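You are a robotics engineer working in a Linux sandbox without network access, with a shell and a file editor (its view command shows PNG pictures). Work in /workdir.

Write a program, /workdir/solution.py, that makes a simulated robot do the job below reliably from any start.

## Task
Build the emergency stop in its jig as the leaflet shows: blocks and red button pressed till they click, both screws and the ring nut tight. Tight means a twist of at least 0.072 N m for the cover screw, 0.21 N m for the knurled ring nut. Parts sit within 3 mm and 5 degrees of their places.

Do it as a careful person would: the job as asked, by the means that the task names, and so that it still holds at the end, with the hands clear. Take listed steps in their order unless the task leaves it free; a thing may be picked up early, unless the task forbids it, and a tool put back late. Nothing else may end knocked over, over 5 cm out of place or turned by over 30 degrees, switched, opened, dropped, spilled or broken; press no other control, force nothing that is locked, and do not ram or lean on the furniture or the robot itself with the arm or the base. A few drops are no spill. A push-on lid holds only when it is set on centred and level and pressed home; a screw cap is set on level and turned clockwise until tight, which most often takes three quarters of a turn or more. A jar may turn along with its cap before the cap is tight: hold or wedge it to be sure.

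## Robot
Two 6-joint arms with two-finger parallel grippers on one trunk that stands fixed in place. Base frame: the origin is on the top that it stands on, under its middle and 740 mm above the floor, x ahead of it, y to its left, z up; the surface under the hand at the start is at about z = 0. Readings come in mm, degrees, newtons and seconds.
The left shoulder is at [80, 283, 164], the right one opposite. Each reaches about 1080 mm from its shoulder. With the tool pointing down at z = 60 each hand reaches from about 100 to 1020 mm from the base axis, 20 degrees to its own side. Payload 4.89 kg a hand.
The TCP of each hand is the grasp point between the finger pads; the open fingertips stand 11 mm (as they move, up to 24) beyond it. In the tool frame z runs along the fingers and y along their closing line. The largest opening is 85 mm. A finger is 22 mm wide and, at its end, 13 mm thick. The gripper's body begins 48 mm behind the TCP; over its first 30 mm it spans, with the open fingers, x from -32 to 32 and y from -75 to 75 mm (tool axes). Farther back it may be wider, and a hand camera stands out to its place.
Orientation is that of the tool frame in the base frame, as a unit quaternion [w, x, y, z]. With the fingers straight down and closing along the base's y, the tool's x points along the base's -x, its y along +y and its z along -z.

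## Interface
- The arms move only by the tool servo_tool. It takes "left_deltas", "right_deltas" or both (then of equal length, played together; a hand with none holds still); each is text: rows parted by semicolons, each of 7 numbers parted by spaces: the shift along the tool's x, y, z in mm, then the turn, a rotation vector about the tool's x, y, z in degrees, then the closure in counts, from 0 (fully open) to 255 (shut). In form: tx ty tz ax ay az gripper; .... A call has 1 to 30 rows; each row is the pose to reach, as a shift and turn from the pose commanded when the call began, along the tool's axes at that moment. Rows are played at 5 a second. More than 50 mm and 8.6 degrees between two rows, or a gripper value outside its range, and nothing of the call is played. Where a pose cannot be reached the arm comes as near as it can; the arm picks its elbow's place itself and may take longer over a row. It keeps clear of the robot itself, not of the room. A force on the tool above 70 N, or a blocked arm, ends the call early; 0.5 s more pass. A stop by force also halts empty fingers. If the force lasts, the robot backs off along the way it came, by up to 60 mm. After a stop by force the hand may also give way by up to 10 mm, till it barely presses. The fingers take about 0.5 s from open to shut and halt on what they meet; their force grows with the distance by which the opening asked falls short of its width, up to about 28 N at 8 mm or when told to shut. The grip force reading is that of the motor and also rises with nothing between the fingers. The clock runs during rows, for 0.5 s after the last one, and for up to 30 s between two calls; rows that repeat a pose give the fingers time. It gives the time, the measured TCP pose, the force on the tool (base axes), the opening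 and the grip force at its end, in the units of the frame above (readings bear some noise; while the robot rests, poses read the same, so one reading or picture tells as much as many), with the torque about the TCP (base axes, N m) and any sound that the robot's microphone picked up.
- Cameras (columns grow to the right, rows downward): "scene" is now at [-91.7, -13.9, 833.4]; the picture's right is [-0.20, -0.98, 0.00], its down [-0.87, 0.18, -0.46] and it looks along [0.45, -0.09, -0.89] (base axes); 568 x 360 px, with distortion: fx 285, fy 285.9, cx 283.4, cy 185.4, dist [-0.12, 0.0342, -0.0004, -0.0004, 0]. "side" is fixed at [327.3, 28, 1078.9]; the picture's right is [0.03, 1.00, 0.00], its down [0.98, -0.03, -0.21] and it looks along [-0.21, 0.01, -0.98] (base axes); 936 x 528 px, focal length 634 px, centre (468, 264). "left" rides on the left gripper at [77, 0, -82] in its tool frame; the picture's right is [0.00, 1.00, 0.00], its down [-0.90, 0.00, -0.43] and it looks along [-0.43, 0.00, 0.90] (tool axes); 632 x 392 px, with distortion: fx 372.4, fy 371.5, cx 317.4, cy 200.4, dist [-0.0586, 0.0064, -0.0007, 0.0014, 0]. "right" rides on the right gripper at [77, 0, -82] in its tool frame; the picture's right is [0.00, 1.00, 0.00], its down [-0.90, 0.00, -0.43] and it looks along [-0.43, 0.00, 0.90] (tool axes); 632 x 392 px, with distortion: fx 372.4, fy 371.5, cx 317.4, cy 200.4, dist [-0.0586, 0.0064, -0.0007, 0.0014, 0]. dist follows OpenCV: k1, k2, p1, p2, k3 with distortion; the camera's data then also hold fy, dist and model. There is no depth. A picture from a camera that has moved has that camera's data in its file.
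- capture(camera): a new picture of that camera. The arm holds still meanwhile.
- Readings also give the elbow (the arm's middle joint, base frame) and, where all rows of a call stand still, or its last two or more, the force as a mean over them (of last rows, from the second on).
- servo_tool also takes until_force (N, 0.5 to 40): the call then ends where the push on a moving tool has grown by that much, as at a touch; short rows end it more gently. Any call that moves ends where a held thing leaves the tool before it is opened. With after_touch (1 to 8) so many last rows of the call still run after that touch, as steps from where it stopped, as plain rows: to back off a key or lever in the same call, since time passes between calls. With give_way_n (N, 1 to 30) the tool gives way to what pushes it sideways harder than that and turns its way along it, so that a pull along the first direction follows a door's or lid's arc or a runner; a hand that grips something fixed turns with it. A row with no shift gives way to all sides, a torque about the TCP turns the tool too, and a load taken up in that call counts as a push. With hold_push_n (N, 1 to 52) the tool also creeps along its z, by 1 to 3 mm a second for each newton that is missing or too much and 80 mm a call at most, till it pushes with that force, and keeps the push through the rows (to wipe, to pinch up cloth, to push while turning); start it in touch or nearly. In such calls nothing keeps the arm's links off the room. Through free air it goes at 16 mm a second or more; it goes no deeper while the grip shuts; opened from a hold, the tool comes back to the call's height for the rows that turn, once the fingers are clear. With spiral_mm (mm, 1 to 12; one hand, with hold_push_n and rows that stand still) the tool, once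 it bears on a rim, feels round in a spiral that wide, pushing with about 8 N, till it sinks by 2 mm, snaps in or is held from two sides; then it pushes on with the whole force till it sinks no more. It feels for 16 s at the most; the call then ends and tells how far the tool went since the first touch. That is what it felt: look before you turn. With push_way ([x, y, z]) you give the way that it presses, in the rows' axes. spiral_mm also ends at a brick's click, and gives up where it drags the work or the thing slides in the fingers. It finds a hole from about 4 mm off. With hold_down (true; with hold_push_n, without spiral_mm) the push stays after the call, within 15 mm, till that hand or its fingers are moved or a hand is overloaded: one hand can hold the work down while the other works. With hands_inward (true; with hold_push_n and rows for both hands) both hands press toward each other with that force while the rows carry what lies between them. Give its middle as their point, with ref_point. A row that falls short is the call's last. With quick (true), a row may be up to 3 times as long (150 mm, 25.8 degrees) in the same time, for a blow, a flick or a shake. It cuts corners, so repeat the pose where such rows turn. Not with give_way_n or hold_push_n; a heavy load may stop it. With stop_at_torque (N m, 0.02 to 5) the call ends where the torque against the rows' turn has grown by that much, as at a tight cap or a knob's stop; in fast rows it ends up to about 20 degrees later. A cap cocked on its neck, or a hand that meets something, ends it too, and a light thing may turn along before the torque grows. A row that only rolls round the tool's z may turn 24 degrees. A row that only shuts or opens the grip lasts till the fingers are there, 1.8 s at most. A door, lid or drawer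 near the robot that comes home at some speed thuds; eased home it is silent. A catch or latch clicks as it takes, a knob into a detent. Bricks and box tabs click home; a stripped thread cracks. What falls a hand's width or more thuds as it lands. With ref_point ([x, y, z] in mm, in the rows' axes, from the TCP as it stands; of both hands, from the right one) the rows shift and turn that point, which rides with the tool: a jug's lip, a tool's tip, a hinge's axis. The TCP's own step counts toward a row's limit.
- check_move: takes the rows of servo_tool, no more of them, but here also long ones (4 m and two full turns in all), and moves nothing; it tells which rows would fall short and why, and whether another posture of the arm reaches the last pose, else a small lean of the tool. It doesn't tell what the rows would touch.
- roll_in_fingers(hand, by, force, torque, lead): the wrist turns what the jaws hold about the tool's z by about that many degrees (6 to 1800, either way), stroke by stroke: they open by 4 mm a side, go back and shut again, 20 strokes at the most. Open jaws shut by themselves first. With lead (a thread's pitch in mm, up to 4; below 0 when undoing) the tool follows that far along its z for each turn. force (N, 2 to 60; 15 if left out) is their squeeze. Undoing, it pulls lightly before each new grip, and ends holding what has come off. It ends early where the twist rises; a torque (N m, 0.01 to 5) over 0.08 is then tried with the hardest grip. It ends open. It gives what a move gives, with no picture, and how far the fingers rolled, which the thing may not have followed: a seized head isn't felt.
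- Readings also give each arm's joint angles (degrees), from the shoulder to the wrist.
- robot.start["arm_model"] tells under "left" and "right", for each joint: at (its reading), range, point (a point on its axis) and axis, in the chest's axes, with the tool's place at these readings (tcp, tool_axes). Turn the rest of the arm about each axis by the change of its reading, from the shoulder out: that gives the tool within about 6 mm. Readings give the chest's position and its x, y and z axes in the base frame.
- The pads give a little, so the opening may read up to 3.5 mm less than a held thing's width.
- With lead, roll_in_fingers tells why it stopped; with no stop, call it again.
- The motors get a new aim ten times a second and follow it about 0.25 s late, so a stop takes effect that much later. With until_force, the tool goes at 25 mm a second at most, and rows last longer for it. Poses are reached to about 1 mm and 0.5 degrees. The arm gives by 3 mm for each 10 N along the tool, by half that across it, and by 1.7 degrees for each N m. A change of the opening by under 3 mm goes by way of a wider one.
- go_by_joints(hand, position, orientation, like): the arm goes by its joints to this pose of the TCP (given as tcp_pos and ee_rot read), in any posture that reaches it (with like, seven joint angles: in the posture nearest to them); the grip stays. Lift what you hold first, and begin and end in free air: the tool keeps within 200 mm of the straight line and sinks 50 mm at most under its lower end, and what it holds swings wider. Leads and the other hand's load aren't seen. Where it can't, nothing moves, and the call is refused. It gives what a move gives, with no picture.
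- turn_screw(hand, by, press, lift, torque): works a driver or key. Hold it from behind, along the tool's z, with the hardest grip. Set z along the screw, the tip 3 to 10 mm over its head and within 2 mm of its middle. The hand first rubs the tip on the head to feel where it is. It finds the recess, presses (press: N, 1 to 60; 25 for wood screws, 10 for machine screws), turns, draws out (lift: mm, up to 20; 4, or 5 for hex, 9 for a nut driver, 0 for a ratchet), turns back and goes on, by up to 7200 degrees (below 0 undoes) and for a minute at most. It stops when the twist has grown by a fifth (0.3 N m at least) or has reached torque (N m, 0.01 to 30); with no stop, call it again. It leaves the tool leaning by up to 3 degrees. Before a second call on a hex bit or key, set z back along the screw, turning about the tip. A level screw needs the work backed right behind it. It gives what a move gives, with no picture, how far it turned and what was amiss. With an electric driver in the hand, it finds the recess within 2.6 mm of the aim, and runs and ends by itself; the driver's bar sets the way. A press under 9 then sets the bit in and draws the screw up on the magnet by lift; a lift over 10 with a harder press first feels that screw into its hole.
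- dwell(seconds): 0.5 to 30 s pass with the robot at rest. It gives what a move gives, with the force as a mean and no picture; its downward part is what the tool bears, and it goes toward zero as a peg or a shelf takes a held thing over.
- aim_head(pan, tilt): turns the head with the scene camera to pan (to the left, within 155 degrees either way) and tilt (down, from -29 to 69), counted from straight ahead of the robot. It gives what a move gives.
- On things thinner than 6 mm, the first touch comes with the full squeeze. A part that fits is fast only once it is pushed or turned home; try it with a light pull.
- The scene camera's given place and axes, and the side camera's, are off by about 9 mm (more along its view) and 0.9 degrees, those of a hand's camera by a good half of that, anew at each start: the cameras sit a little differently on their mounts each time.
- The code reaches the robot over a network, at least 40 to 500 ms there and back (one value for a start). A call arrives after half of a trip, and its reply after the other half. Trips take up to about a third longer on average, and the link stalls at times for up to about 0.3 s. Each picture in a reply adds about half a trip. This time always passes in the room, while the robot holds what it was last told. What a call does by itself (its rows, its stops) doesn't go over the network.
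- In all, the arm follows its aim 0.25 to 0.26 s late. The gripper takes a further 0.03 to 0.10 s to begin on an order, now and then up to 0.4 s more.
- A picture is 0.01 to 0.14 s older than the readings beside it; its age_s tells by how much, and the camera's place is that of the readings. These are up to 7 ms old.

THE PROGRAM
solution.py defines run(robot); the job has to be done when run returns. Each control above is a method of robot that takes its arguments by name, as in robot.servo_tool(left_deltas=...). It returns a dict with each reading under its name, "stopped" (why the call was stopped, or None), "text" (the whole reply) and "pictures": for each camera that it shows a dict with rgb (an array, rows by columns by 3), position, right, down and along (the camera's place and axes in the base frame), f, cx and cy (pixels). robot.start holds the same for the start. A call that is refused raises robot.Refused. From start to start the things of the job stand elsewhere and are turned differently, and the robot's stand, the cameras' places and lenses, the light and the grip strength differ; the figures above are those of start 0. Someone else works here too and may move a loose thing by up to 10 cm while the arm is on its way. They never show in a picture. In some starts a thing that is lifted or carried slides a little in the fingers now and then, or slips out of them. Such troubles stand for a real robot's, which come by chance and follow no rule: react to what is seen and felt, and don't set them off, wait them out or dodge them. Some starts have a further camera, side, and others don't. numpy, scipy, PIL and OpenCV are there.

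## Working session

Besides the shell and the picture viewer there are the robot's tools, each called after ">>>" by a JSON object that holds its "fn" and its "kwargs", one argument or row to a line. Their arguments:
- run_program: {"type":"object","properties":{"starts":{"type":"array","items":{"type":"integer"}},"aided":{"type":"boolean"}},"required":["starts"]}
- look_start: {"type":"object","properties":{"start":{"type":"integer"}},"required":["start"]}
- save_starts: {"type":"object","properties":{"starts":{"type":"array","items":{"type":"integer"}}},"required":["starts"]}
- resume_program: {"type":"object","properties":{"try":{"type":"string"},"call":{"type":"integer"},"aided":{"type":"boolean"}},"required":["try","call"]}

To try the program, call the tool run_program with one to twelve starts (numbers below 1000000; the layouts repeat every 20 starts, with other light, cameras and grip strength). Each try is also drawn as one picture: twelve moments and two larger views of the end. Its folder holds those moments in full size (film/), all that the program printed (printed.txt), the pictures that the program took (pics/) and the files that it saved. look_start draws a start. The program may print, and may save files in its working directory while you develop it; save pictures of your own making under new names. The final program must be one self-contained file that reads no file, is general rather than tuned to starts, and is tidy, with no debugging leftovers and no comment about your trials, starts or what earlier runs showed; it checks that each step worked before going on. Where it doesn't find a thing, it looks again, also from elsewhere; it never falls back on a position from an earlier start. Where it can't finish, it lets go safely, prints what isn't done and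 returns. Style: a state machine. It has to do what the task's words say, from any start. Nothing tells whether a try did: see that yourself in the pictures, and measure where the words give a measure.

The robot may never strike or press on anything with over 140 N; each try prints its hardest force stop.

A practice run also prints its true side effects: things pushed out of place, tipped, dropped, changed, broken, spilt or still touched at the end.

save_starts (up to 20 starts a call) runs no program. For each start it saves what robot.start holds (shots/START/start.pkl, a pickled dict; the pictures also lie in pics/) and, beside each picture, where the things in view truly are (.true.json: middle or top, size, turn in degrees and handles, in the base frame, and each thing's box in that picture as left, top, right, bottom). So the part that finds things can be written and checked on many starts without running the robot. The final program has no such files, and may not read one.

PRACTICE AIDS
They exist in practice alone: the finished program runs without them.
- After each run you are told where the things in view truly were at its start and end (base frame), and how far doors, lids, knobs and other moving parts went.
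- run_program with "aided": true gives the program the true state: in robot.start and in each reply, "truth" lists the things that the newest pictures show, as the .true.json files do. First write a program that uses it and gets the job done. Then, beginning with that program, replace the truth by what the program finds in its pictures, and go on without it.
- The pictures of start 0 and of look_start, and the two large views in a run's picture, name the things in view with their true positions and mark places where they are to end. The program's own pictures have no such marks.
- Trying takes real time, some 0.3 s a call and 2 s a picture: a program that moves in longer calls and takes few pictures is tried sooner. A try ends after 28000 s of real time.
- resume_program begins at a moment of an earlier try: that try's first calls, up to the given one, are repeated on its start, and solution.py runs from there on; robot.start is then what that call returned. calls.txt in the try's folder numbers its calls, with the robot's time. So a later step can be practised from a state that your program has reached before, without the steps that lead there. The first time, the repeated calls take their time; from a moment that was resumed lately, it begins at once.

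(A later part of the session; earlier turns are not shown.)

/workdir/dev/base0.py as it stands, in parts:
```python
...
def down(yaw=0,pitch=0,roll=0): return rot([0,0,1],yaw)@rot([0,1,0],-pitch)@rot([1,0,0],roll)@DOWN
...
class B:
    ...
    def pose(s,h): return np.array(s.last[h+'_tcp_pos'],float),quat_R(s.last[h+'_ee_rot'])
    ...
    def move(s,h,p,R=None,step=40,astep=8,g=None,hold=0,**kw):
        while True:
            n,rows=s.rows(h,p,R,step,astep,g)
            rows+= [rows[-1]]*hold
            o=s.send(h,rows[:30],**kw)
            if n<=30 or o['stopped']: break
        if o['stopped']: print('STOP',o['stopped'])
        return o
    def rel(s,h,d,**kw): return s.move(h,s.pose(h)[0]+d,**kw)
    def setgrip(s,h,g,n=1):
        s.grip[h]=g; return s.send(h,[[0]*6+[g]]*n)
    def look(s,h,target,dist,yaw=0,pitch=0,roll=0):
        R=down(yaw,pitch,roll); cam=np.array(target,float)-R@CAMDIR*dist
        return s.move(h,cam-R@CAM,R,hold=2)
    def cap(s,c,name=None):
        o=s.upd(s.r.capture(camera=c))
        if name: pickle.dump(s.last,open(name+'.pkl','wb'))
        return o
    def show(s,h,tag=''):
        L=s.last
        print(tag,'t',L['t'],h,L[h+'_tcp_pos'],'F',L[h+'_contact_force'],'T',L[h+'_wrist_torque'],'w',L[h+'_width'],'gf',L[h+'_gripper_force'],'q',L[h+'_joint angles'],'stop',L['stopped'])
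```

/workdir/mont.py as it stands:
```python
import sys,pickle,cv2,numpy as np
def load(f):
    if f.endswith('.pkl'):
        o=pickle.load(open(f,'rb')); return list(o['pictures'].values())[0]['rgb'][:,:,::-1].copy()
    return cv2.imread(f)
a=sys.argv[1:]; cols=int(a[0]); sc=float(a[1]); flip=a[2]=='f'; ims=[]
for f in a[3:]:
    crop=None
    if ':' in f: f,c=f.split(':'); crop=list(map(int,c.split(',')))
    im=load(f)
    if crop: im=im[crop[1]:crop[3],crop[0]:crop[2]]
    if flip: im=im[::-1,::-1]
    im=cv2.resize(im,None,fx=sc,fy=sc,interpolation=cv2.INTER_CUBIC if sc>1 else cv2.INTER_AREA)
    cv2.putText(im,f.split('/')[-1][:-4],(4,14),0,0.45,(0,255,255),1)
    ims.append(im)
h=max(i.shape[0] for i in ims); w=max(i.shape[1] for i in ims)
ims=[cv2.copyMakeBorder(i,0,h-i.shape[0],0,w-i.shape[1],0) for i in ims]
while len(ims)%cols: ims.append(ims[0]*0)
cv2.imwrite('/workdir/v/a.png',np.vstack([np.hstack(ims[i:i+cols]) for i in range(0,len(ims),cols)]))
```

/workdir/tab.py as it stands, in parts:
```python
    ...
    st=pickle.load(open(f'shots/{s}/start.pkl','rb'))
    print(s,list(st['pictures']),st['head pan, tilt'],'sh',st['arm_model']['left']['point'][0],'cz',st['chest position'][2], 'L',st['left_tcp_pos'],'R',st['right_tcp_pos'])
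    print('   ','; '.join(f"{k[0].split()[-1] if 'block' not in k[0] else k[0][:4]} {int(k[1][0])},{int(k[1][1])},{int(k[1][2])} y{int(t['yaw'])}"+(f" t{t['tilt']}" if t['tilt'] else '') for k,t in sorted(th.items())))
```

View /workdir/v/a.png

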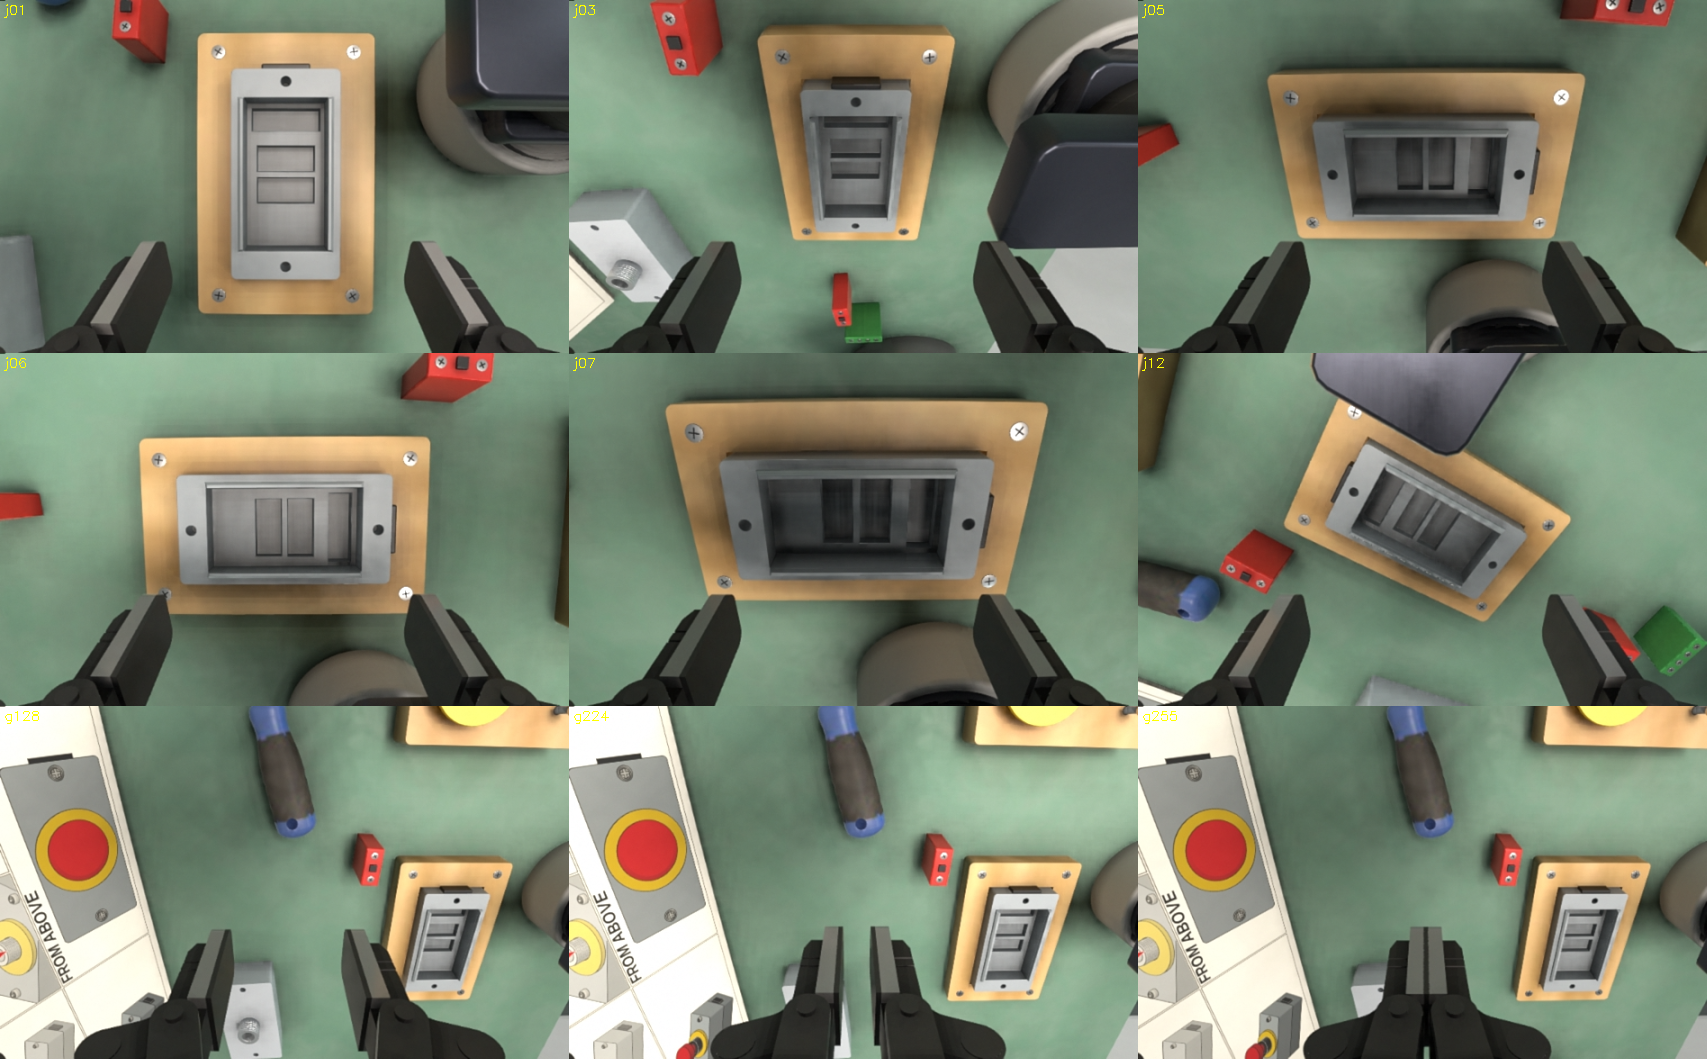

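```bash
cd /workdir; cat > dev/vis0.py <<'E'
import math,pickle,numpy as np,cv2
from scipy.spatial.transform import Rotation as Rot
from scipy.optimize import least_squares
np.set_printoptions(precision=3,suppress=True,linewidth=150)
def rv(v): return Rot.from_rotvec(np.radians(v)).as_matrix()
class V:
    def __init__(s,f,cam=None):
        o=pickle.load(open(f,'rb')); s.o=o
        cam=cam or list(o['pictures'])[0]; c=o['pictures'][cam]; s.c=c; s.rgb=c['rgb']; s.img=c['rgb'].astype(np.float32)
        R=np.array([c['right'],c['down'],c['along']]).T; u,_,vt=np.linalg.svd(R); s.R0=u@vt; s.p0=np.array(c['position'],float)
        s.K=np.array([[c['f'],0,c['cx']],[0,c.get('fy',c['f']),c['cy']],[0,0,1.]]); s.d=np.array(c.get('dist',[0]*5),float)
        s.set(np.zeros(6))
    def set(s,e): s.R=s.R0@rv(e[3:6]); s.p=s.p0+s.R0@e[:3]; s.fs=1+(e[6] if len(e)>6 else 0); return s
    def proj(s,P):
        Q=(np.atleast_2d(P)-s.p)@s.R; x=Q[:,0]/Q[:,2]; y=Q[:,1]/Q[:,2]; r=x*x+y*y; k1,k2,p1,p2,k3=s.d
        g=1+r*(k1+r*(k2+r*k3))
        return np.c_[(x*g+2*p1*x*y+p2*(r+2*x*x))*s.K[0,0]*s.fs+s.K[0,2],(y*g+p1*(r+2*y*y)+2*p2*x*y)*s.K[1,1]*s.fs+s.K[1,2]]
    def ray(s,uv):
        n=cv2.undistortPoints(np.array(uv,float).reshape(-1,1,2),s.K,s.d).reshape(-1,2)/s.fs
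        return np.c_[n,np.ones(len(n))]@s.R.T
    def hit(s,uv,z):
        d=s.ray(uv); return s.p+d*((z-s.p[2])/d[:,2])[:,None]
    def ortho(s,c,z,w,h,res,grid=0):
        xs=(np.arange(int(w/res))+.5)*res-w/2; ys=(np.arange(int(h/res))+.5)*res-h/2
        X,Y=np.meshgrid(xs,ys); P=np.c_[c[0]+Y.ravel(),c[1]+X.ravel(),np.full(X.size,z)]
        uv=s.proj(P).astype(np.float32).reshape(*X.shape,2)
        im=cv2.remap(s.rgb[:,:,::-1],uv[...,0],uv[...,1],cv2.INTER_CUBIC)
        if grid:
            for g in range(-200,201,grid):
                a=int((g+w/2)/res); b=int((g+h/2)/res)
                cv2.line(im,(a,0),(a,8),(0,255,255),1); cv2.line(im,(0,b),(8,b),(0,255,255),1)
                cv2.putText(im,str(g),(a-8,20),0,.35,(0,255,255),1); cv2.putText(im,str(g),(10,b+3),0,.35,(0,255,255),1)
        return im
E
cat > t.py <<'E'
exec(open('dev/vis0.py').read())
vs=[V(f'runs/003_start0/j{k:02d}.pkl') for k in range(13)]
def blob(v,uv,r=14):
    g=v.img.mean(2); x,y=np.round(uv).astype(int)
    w=g[y-r:y+r+1,x-r:x+r+1]; b=cv2.GaussianBlur(w,(0,0),2.0)-cv2.GaussianBlur(w,(0,0),6)
    j,i=np.unravel_index(np.argmin(b[3:-3,3:-3]),b[3:-3,3:-3].shape); c=np.array([x-r+i+3,y-r+j+3],float)
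    for it in range(3):
        a=np.linspace(0,2*np.pi,32,endpoint=False); t=np.arange(1,11,.25)
        X=(c[0]+np.outer(np.cos(a),t)).astype(np.float32); Y=(c[1]+np.outer(np.sin(a),t)).astype(np.float32)
        pr=cv2.remap(g,X,Y,cv2.INTER_CUBIC); d=cv2.GaussianBlur(np.gradient(pr,axis=1),(7,1),1.2); k=d[:,1:-1].argmax(1)+1; n=np.arange(32)
        off=.5*(d[n,k-1]-d[n,k+1])/(d[n,k-1]-2*d[n,k]+d[n,k+1]); rr=t[k]+off*.25
        pts=(c+np.c_[np.cos(a),np.sin(a)]*rr[:,None]).astype(np.float32); e=cv2.fitEllipse(pts); c=np.array(e[0])
    return c,e[1]
H=np.array([[130,1,31.],[130,99,31]])
obs=[]
for k,v in enumerate(vs):
    uv=v.proj(H)
    for j in range(2):
        c,ax=blob(v,uv[j]); obs.append((k,j,c))
def res(x):
    H=x[6:12].reshape(2,3); r=[]
    for k,j,c in obs: r+=list(vs[k].set(x[:6]).proj(H[j])[0]-c)
    return np.r_[r,x[:3]/5*.2,x[3:6]/.5*.2]
s=least_squares(res,np.r_[np.zeros(6),H.ravel()],loss='soft_l1',f_scale=.3); print(s.x); print(s.fun[:-6].reshape(-1,4))
J=s.jac; print(np.sqrt(np.diag(np.linalg.inv(J.T@J)))*.25)
np.save('dev/e3.npy',s.x[:6])
E
python3 t.py
```

```text
[ -0.716  -0.261  -1.087  -0.557   0.029  -0.269 129.768   0.797  30.201 129.154  98.463  30.316]
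[[-0.361  0.003 -0.243  0.105]
 [ 0.192 -0.251  0.224 -0.01 ]
 [-0.211  0.186 -0.272  0.125]
 [ 0.392 -0.076  0.423  0.094]
 [-0.136  0.18   0.078  0.014]
 [ 0.239  0.045  0.246 -0.023]
 [ 0.65  -0.061  0.383 -0.017]
 [-0.368  0.102 -0.258  0.091]
 [-0.178 -0.067 -0.051 -0.046]
 [ 0.071 -0.257 -0.12  -0.219]
 [-0.062  0.164  0.22  -0.01 ]
 [-0.087 -0.081 -0.172 -0.041]
 [-0.043 -0.01  -0.019  0.013]]
[0.257 0.206 0.919 0.06  0.074 0.297 0.249 0.233 0.164 0.277 0.253 0.182]
```

```bash
cd /workdir; cat > t.py <<'E'
exec(open('dev/vis0.py').read())
e=np.load('dev/e3.npy')
v=V('runs/003_start0/j01.pkl').set(e)
a=v.ortho((129.5,49.6),30.5,170,105,.15,10)
v=V('runs/003_start0/j07.pkl').set(e)
b=v.ortho((129.5,49.6),30.5,170,105,.15,10)
cv2.imwrite('v/a.png',np.vstack([a,b]))
E
python3 t.py
```

```text
(no output)
```

View /workdir/v/a.png

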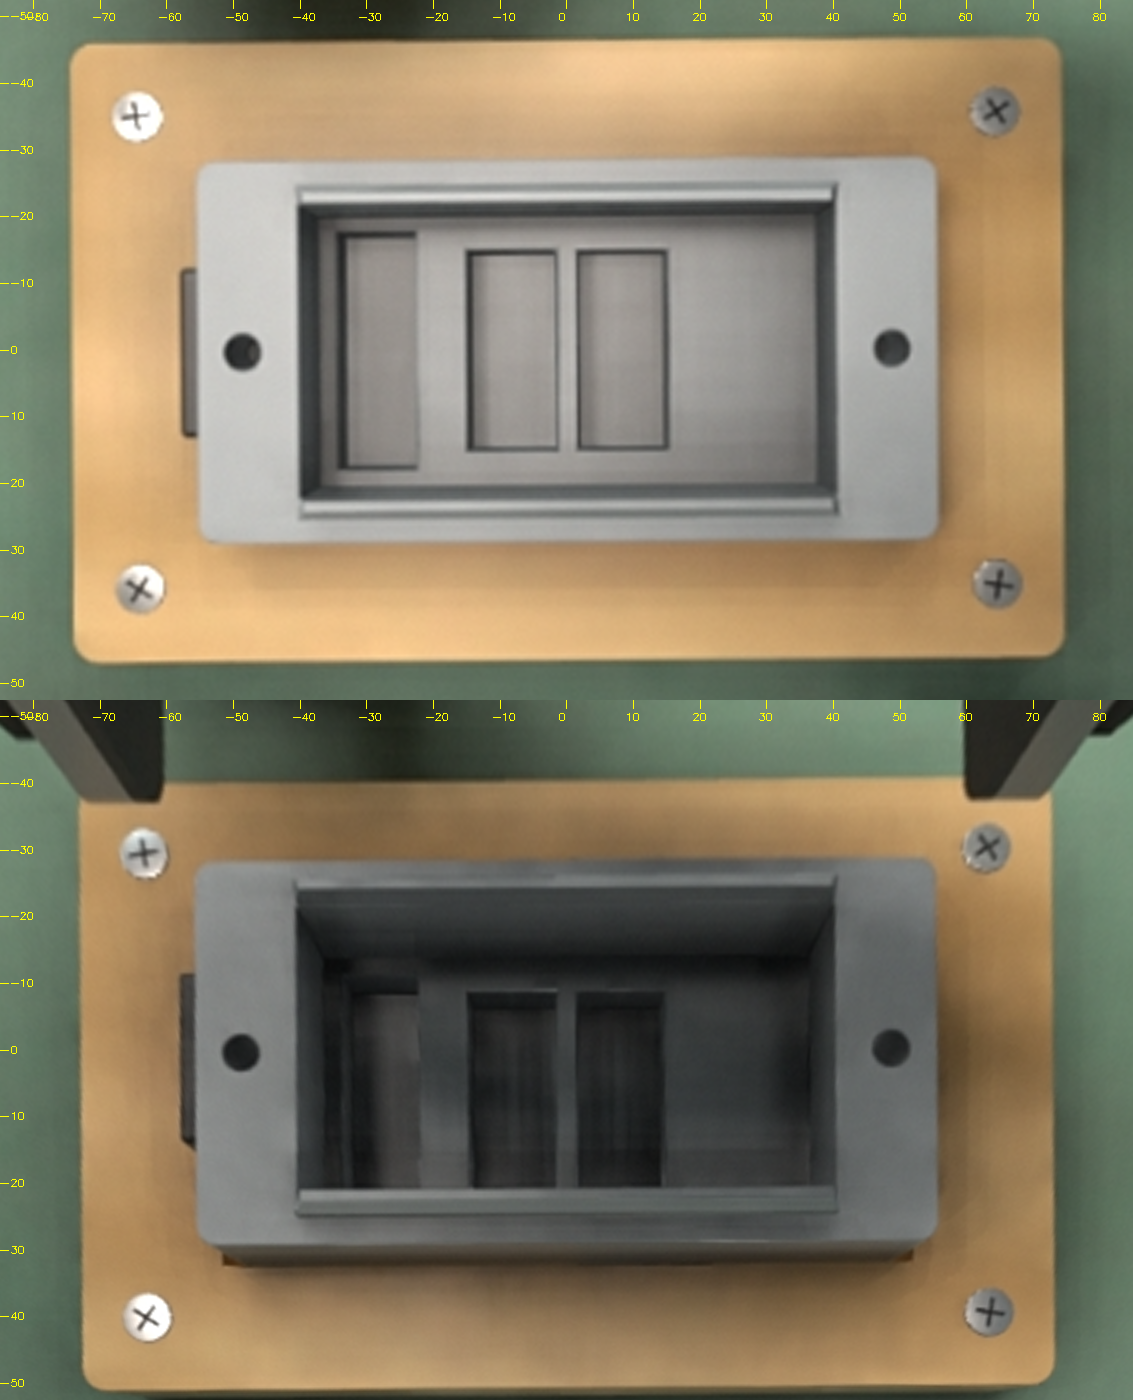

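```bash
cd /workdir; cat > dev/x1.py <<'E'
def run(robot):
    b=B(robot)
    b.move('left',[456,130,400]); b.move('right',[477,-295,400]); b.move('left',[450,450,420])
    b.move('right',[330,-200,330])
    # mast
    b.look('right',(0,0,150),330,180,50); b.show('right'); b.cap('right','m0')
    b.look('right',(0,0,150),330,130,50); b.show('right'); b.cap('right','m1')
    b.move('right',[300,-100,250],down(90))
    J=(130,50,31)
    def views(name,tg,L):
        for k,(yaw,pitch,d,off) in enumerate(L):
            b.look('right',np.array(tg)+[off[0],off[1],0],d,yaw,pitch); b.cap('right',f'{name}{k}')
            if b.pose('right')[0][2]<130: b.rel('right',[0,0,40])
    views('j',J,[(180,0,180,(0,0)),(180,0,200,(0,-70)),(180,0,200,(0,70)),(90,0,190,(60,0)),(90,-25,190,(0,0)),(90,10,190,(0,0)),(45,0,190,(20,0))])
    views('c',(226,78,30),[(0,0,170,(0,0)),(45,-25,160,(0,0)),(90,20,150,(0,0)),(150,20,150,(0,0))])
    views('t',(302,-1,30),[(180,0,170,(0,0)),(90,20,150,(0,0)),(45,-25,150,(0,0)),(0,20,150,(0,0))])
    b.rel('right',[0,0,60])
    views('v',(268,245,40),[(0,0,180,(0,0)),(45,-25,190,(0,0)),(90,20,170,(0,0)),(90,0,170,(0,0))])
    b.move('right',[250,-100,200],down(150))
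    views('y',(130,-200,40),[(180,0,200,(0,0)),(135,0,190,(0,0)),(180,25,190,(0,20))])
    b.move('right',[300,-200,250],down(90))
    b.move('right',[300,-200,250],down(90),g=128)
    # left looks at right gripper
    b.move('left',[330,200,300],down(-90))
    b.look('left',(300,-200,330),330,-90,55); b.show('left'); b.cap('left','gr0')
    b.move('right',[300,-200,250],down(180),hold=2); b.cap('left','gr1');b.show('right')
    b.setgrip('right',255,3); b.cap('left','gr2')
    b.setgrip('right',0,3); b.cap('left','gr3')
E
cat dev/base0.py dev/x1.py > solution.py
```

```text
(no output)
```

>>> {"fn": "run_program", "kwargs": {
  "starts": [6]
}}

```text
start 6: the program ran to its end; ended at 120 s after 86 calls; force stops 0; side effects: none; picture: runs/004_start6/film.png
truly, at the start (base frame, mm): switch cover middle [268.0, 245.0, 25.0], turned 172.0 degrees; legend ring middle [158.0, -165.0, 44.0], turned -90.0 degrees; contact block middle [226.0, 78.0, 21.0], turned -53.0 degrees; contact block middle [278.0, 158.0, 21.0], turned 64.0 degrees; terminal block middle [302.0, -1.0, 20.0], turned -77.0 degrees; knurled ring nut middle [157.0, -239.0, 36.0], turned 103.0 degrees; mushroom button middle [95.0, -245.0, 38.0], turned 90.0 degrees; leaflet middle [514.0, 145.0, 133.0], turned -77.0 degrees; cross screwdriver middle [253.0, -224.0, 15.0], turned -110.0 degrees; switch case middle [130.0, 49.0, 20.0], turned -90.0 degrees
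truly, at the end (base frame, mm): switch cover middle [268.0, 245.0, 25.0], turned 172.0 degrees; legend ring middle [158.0, -165.0, 44.0], turned -90.0 degrees; contact block middle [226.0, 78.0, 21.0], turned -53.0 degrees; contact block middle [278.0, 158.0, 21.0], turned 64.0 degrees; terminal block middle [302.0, -1.0, 20.0], turned -77.0 degrees; cover screw middle [90.0, -150.0, 27.0], turned 90.0 degrees; cover screw middle [90.0, -190.0, 27.0], turned 90.0 degrees; knurled ring nut middle [157.0, -239.0, 36.0], turned 103.0 degrees; mushroom button middle [95.0, -245.0, 38.0], turned 90.0 degrees; cross screwdriver middle [253.0, -224.0, 15.0], turned -110.0 degrees; switch case middle [130.0, 49.0, 20.0], turned -90.0 degrees; leaflet middle [514.0, 145.0, 133.0], turned -77.0 degrees
 t 12.6 right [206.9, -0.2, 239.6] F [-0.4, 0.1, 0.6] T [0.0, 0.05, -0.02] w 85.4 gf 0.0 q [37.1, 9.7, 0.0, 97.9, 64.1, 62.3, -154.1] stop None
 t 15.4 right [134.1, -158.7, 238.7] F [0.3, 0.7, -0.1] T [0.04, -0.01, 0.02] w 85.4 gf 0.0 q [-4.3, -42.2, 0.0, 135.1, 53.5, 56.9, -146.5] stop None
 t 111.8 left [298.7, 14.3, 398.8] F [-0.4, 0.7, 0.2] T [0.03, -0.02, 0.05] w 84.9 gf 0.1 q [15.9, -27.5, 0.0, 123.3, 117.0, 38.0, -63.5] stop None
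 t 115.6 right [299.9, -200.5, 250.1] F [0.2, -0.6, 0.2] T [0.04, -0.01, 0.0] w 42.3 gf 0.1 q [18.0, -27.1, 0.0, 124.4, 97.5, 89.8, -161.8] stop None
```

```bash
cd /workdir; R=runs/004_start6; python3 mont.py 3 0.9 f $R/m0.pkl $R/m1.pkl $R/gr0.pkl $R/gr1.pkl $R/gr2.pkl $R/gr3.pkl  $R/y0.pkl $R/y2.pkl $R/v2.pkl
```

```text
(no output)
```

View /workdir/v/a.png

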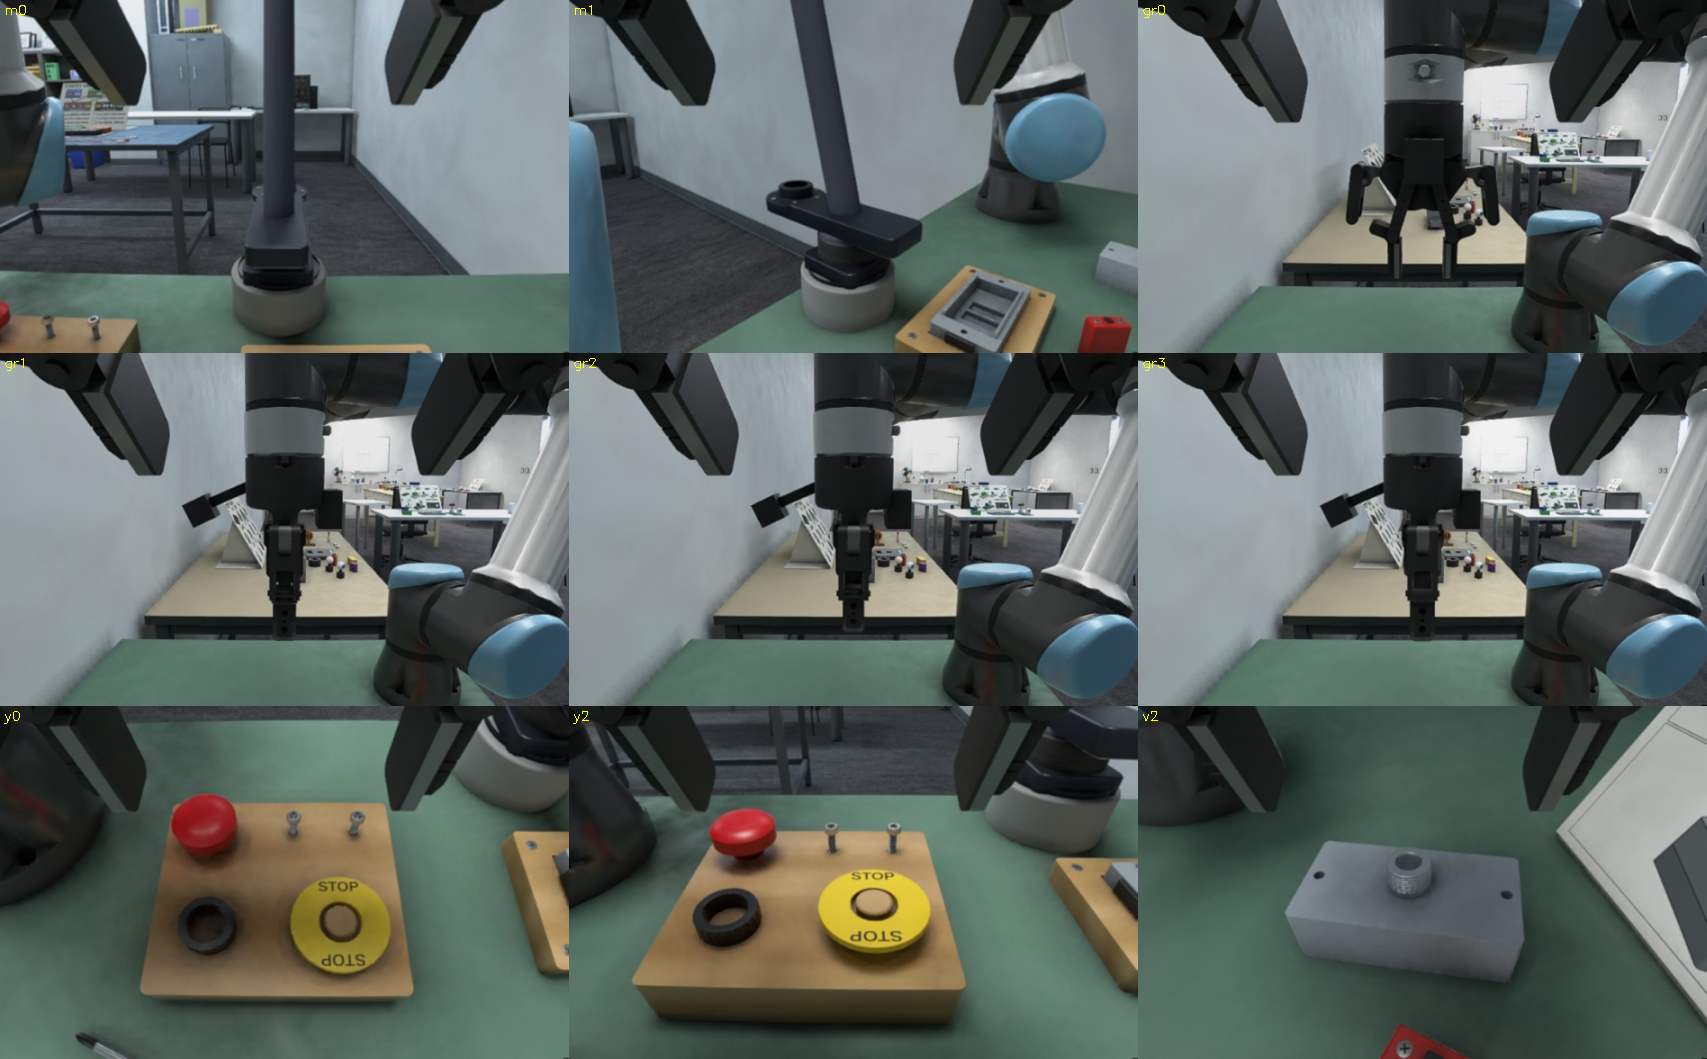

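```bash
cd /workdir; cat >> dev/vis0.py <<'E'
UP=np.array([0,0,1.])
def seg(a,b,n1=UP,n2=None,step=2.,trim=1.5):
    a=np.array(a,float);b=np.array(b,float);L=np.linalg.norm(b-a);t=(b-a)/L
    return (a,b,np.array(n1,float),np.array(n1 if n2 is None else n2,float))
class Geo:
    def __init__(s): s.L=[]
    def line(s,a,b,n,n1=UP,n2=None,trim=.08):
        a=np.array(a,float);b=np.array(b,float);t=(b-a)/np.linalg.norm(b-a)
        for u in np.linspace(trim,1-trim,n): s.L.append(np.r_[a+(b-a)*u,t,n1,n1 if n2 is None else n2])
    def rect(s,cx,cy,hx,hy,z,nx,ny,foot=False,trim=.08):
        for sg in(1,-1):
            s.line((cx-hx,cy+sg*hy,z),(cx+hx,cy+sg*hy,z),nx,(0,sg,0) if foot else UP,None,trim)
            s.line((cx+sg*hx,cy-hy,z),(cx+sg*hx,cy+hy,z),ny,(sg,0,0) if foot else UP,None,trim)
    def circ(s,cx,cy,r,z,n,foot=0):
        for a in np.arange(n)*2*np.pi/n:
            d=np.array([np.cos(a),np.sin(a),0]); nn=d*foot if foot else UP
            s.L.append(np.r_[np.array([cx,cy,z])+r*d,-d[1],d[0],0,nn,nn])
    def arr(s,x=0,y=0,yaw=0):
        A=np.array(s.L).reshape(-1,4,3)@rv([0,0,yaw]).T; A[:,0,:2]+=[x,y]; return A
def search(v,uv,n,reach):
    s=np.arange(-reach-2.5,reach+2.51,.5); t=np.c_[-n[:,1],n[:,0]]; pr=0
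    for k in(-1,0,1):
        Q=(uv[:,None]+s[None,:,None]*n[:,None]+k*t[:,None]).astype(np.float32)
        pr=pr+cv2.remap(v.img,Q[...,0],Q[...,1],cv2.INTER_CUBIC)/3
    from scipy.ndimage import gaussian_filter1d
    g=np.linalg.norm(gaussian_filter1d(pr,1.2,axis=1,order=1),axis=2)*2
    pk=np.zeros_like(g); m=(g[:,1:-1]>g[:,:-2])&(g[:,1:-1]>=g[:,2:]); pk[:,1:-1]=g[:,1:-1]*m
    sc=np.sqrt(pk)*np.exp(-.5*(s/reach)**2)*(abs(s)<=reach); k=sc.argmax(1).clip(1,len(s)-2); i=np.arange(len(k))
    off=.5*(g[i,k-1]-g[i,k+1])/np.minimum(g[i,k-1]-2*g[i,k]+g[i,k+1],-1e-6)
    return s[k]+.5*off.clip(-1,1),pk[i,k]
def fit(vs,model,x0,sig,reaches=(6,4,3,2,2),cam=None):
    x=np.array(x0,float); x0=x.copy(); sig=np.array(sig,float)
    for reach in reaches:
        D=[]; A=model(x)
        for v in vs:
            if cam: cam(v,x)
            w=v.p-A[:,0]; w/=np.linalg.norm(w,axis=1)[:,None]
            vis=np.maximum((w*A[:,2]).sum(1),(w*A[:,3]).sum(1))>.12
            uv=v.proj(A[:,0]); t=v.proj(A[:,0]+.2*A[:,1])-uv; t/=np.linalg.norm(t,axis=1)[:,None]; n=np.c_[-t[:,1],t[:,0]]
            vis&=(uv>8).all(1)&(uv[:,0]<624)&(uv[:,1]<384)
            i=np.nonzero(vis)[0]; o,g=search(v,uv[i],n[i],reach); ok=g>2.5
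            D.append((i[ok],(uv[i]+o[:,None]*n[i])[ok],n[i][ok],np.sqrt(np.minimum(g[ok]/15,1))))
        def res(x):
            A=model(x); r=[]
            for v,(i,q,n,w) in zip(vs,D):
                if cam: cam(v,x)
                r.append(((v.proj(A[i,0])-q)*n).sum(1)*w)
            return np.concatenate(r+[(x-x0)/sig*.4])
        s=least_squares(res,x,loss='cauchy',f_scale=max(.3,reach/5),max_nfev=12); x=s.x
    r=s.fun[:-len(x)]; fit.D=D; fit.r=r
    return x,np.median(abs(r)),(abs(r)<.6).mean()
def draw(v,A,sc=3,box=None):
    w=v.p-A[:,0]; w/=np.linalg.norm(w,axis=1)[:,None]
    vis=np.maximum((w*A[:,2]).sum(1),(w*A[:,3]).sum(1))>.12
    uv=v.proj(A[vis,0]); im=cv2.resize(v.rgb[:,:,::-1],None,fx=sc,fy=sc,interpolation=cv2.INTER_CUBIC)
    for q in uv: cv2.circle(im,tuple(np.round(((q+.5)*sc-.5)*8).astype(int)),8,(255,0,255),-1,cv2.LINE_AA,3)
    if box:
        c=(uv.mean(0)*sc).astype(int); im=cv2.copyMakeBorder(im,box,box,box,box,0); im=im[c[1]+box//2:c[1]+box//2+box,c[0]+box//2:c[0]+box//2+box]
    return im
E
cat > t.py <<'E'
exec(open('dev/vis0.py').read())
for name,vs in (('r3',[V(f'runs/003_start0/j{k:02d}.pkl') for k in range(12)]),('r4',[V(f'runs/004_start6/j{k}.pkl') for k in range(7)])):
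    def model(x):
        g=Geo(); zc,zj,hx,hy,jx,jy,hp,hr,sx,sy,sr=x[9:20]
        g.rect(0,0,hx,hy,zc,30,15); g.rect(0,0,jx,jy,zj,30,20)
        for s in(1,-1):
            g.circ(s*hp,0,hr,zc,16)
            for t in(1,-1): g.circ(s*sx,t*sy,sr,zj,12)
        if len(x)>20:
            zp,px,phx,phy,tx,thx,thy=x[20:]
            for s in(1,-1): g.rect(s*px,0,phx,phy,zp,4,10)
            g.rect(tx,0,thx,thy,zp,4,10)
        return g.arr(x[6],x[7],x[8])
    x0=np.r_[np.zeros(6),130,50,-90,30.5,20,56,29,79,49.5,49,2.7,68,38,3.9]
    x,a,b=fit(vs,model,x0,[5,5,5,.5,.5,.5,5,5,2]+[.3]*11,(12,8,5),cam=lambda v,x:v.set(x[:6]))
    x,a,b=fit(vs,model,x,[5,5,5,.5,.5,.5,5,5,2]+[3]*11,(4,3,2,2),cam=lambda v,x:v.set(x[:6]))
    print(name,x[:6],x[6:9],x[9:],a,b); np.save(f'dev/e_{name}.npy',x[:6])
    x,a,b=fit(vs,model,np.r_[x,17,9,7.3,16.3,30.5,6.3,19.3],[.01]*20+[3]*7,(3,2,2),cam=lambda v,x:v.set(x[:6]))
    print(x[20:],a,b)
cv2.imwrite('v/a.png',draw(vs[4],model(x),3,1000))
E
time python3 t.py
```

```text
r3 [-0.792 -0.197 -1.405 -0.531  0.059 -0.164] [129.443  49.626 -89.725] [30.123 18.207 55.836 28.867 79.813 49.845 48.952  2.71  66.859 37.682  1.826] 0.19706049723417648 0.8715396578538103
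[16.032  8.988  7.481 16.38  30.879  6.445 19.479] 0.2028411212821201 0.8598999285203717
r4 [-7.659 -1.021  1.52  -0.178  0.694  0.043] [129.992  49.355 -90.1  ] [30.185 18.315 55.968 28.955 79.951 49.921 53.827  2.355 68.486 37.462  0.29 ] 0.15489983294228568 0.8542372881355932
[16.026  9.01   7.48  16.417 30.851  6.329 19.415] 0.16516501549189017 0.8629550321199143
real	0m32.923s
user	0m47.935s
sys	0m0.403s
```

```bash
cd /workdir; cat > t.py <<'E'
exec(open('dev/vis0.py').read())
import glob
for pat in('runs/003_start0/j*.pkl','runs/004_start6/[jctvy]?.pkl'):
    A=[];y=[];Rs=[]
    for f in sorted(glob.glob(pat)):
        v=V(f); q=v.o['right_ee_rot']; R=Rot.from_quat(q[1:]+q[:1]).as_matrix()
        A.append(np.c_[R,np.eye(3)]); y.append(v.p0-v.o['right_tcp_pos']); Rs.append(R.T@v.R0)
    A=np.vstack(A);y=np.concatenate(y); s=np.linalg.lstsq(A,y,rcond=None)[0]; print(s,(A@s-y).std())
    M=Rot.from_matrix(Rs); print(M.mean().as_matrix(),(M.mean().inv()*M).as_rotvec(degrees=True).std(0))
e=np.load('dev/e_r4.npy')
def box(g,hx,hy,z0,z1,n):
    g.rect(0,0,hx,hy,z1,n[0],n[1],trim=.15); g.rect(0,0,hx,hy,z0,n[0],n[1],True,.15)
    for s in(1,-1):
        for t in(1,-1): g.line((s*hx,t*hy,z0),(s*hx,t*hy,z1),n[2],(s,0,0),(0,t,0))
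ims=[]
for nm,x0 in(('c',[226,78,-53,7,16,0,40]),('t',[302,-1,-77,6,19,0,40])):
    vs=[V(f'runs/004_start6/{nm}{k}.pkl').set(e) for k in range(4)]
    def model(x):
        g=Geo(); box(g,x[3],x[4],x[5],x[6],(5,10,12)); return g.arr(*x[:3])
    x,a,b=fit(vs,model,x0,[3]*7); print(nm,x,a,b); ims+=[draw(vs[k],model(x),3,450) for k in(1,2)]
vs=[V(f'runs/004_start6/v{k}.pkl').set(e) for k in range(4)]
def model(x):
    g=Geo(); g.rect(0,0,x[3],x[4],x[5],30,15); g.rect(0,0,x[3],x[4],x[6],30,15,True)
    for s in(1,-1): g.circ(s*x[7],0,x[8],x[5],12)
    g.circ(0,0,x[9],x[10],24); g.circ(0,0,x[11],x[10],16)
    return g.arr(*x[:3])
x,a,b=fit(vs,model,[268,245,172,56,29,34,0,49,2.7,11,50,6],[3]*12); print('cover',x,a,b); ims+=[draw(vs[k],model(x),3,900) for k in(1,2)]
cv2.imwrite('v/a.png',np.vstack([np.hstack(ims[:4]),np.hstack(ims[4:])[100:800]]))
E
time python3 t.py
```

```text
[ 76.74   -0.011 -81.222  -0.229  -0.429   0.512] 0.154727790935439
[[ 0.001 -0.903 -0.431]
 [ 1.     0.     0.   ]
 [-0.    -0.431  0.903]] [0.053 0.062 0.031]
[ 76.854  -0.069 -81.338  -0.152  -0.559   0.545] 0.16043730612073318
[[-0.    -0.903 -0.43 ]
 [ 1.    -0.    -0.   ]
 [ 0.    -0.43   0.903]] [0.053 0.058 0.046]
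c [226.22   77.222 -53.388   6.802  15.719   1.348  39.976] 0.2738398250639833 0.7647058823529411
t [302.011  -1.256 -76.598   5.864  18.788   0.813  39.749] 0.25003964651045896 0.7960199004975125
cover [267.745 243.943 171.46   56.092  29.116  34.383   0.863  49.017   2.792  10.633  50.103   6.355] 0.1375794340045733 0.9490254872563718
real	0m6.203s
user	0m6.084s
sys	0m0.309s
```

View /workdir/v/a.png

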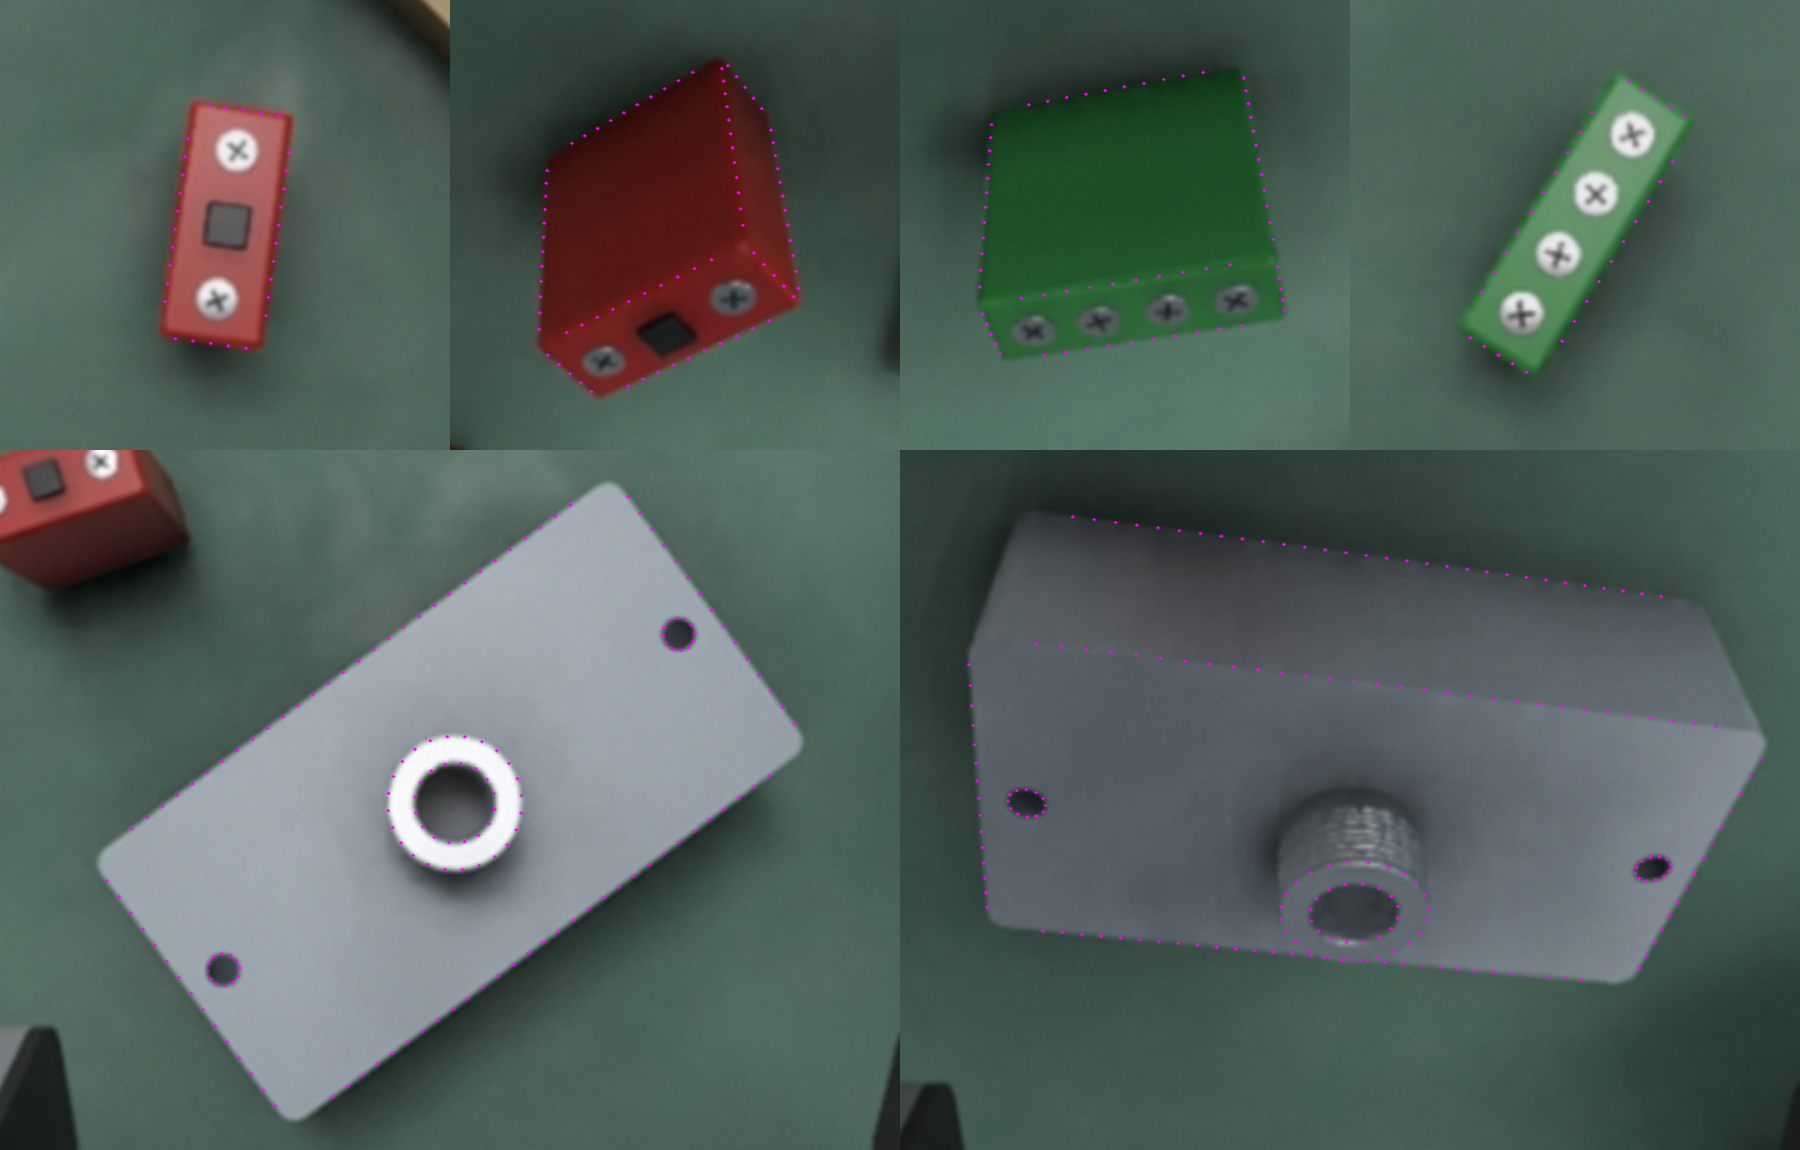

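```bash
cd /workdir; cat > t.py <<'E'
exec(open('dev/vis0.py').read())
e=np.load('dev/e_r4.npy')
vs=[V(f'runs/004_start6/y{k}.pkl').set(e) for k in range(3)]
def model(x):
    g=Geo(); g.rect(x[0],x[1],x[2],x[3],x[4],30,30)
    g.circ(x[5],x[6],x[7],x[8],40); g.circ(x[5],x[6],x[9],x[8],24)
    g.circ(x[10],x[11],x[12],x[13],30); g.circ(x[10],x[11],x[14],x[13],24)
    return g.arr()
x,a,b=fit(vs,model,[130,-195.6,60,75,30,158,-165.6,27,46,11.5,157,-239.6,16,41,11],[3]*15,(12,8,6,4,3,2)); print(x,a,b)
ims=[draw(vs[k],model(x),3,1000)[150:850,50:950] for k in(0,2)]
v=vs[2]; c=v.proj([[90,-170,42]])[0].astype(int); im=cv2.resize(v.rgb[c[1]-32:c[1]+33,c[0]-62:c[0]+163,::-1],None,fx=8,fy=8,interpolation=cv2.INTER_CUBIC)
for z in(30,45,49):
    for q in v.proj([[90,-150.6+s,z] for s in(-4.5,4.5,-2.5,2.5)]): cv2.circle(im,tuple((((q-c+[62,32])+.5)*8).astype(int)),2,(255,0,255),-1)
for z,r in((30,6),(36,6),(44,20),(52,20),(56.5,0)):
    for q in v.proj([[95,-245.6+s,z] for s in(-r,r)]): cv2.circle(im,tuple((((q-c+[62,32])+.5)*8).astype(int)),2,(255,255,0),-1)
cv2.imwrite('v/a.png',np.vstack([np.hstack(ims),im[::-1,::-1]]))
E
time python3 t.py
```

```text
[ 129.985 -200.494   64.93    74.915   30.299  157.999 -165.582   26.919   46.168   11.535  156.89  -239.833   15.832   40.972   11.391] 0.14569440488210827 0.9017094017094017
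real	0m3.601s
user	0m5.746s
sys	0m0.165s
```

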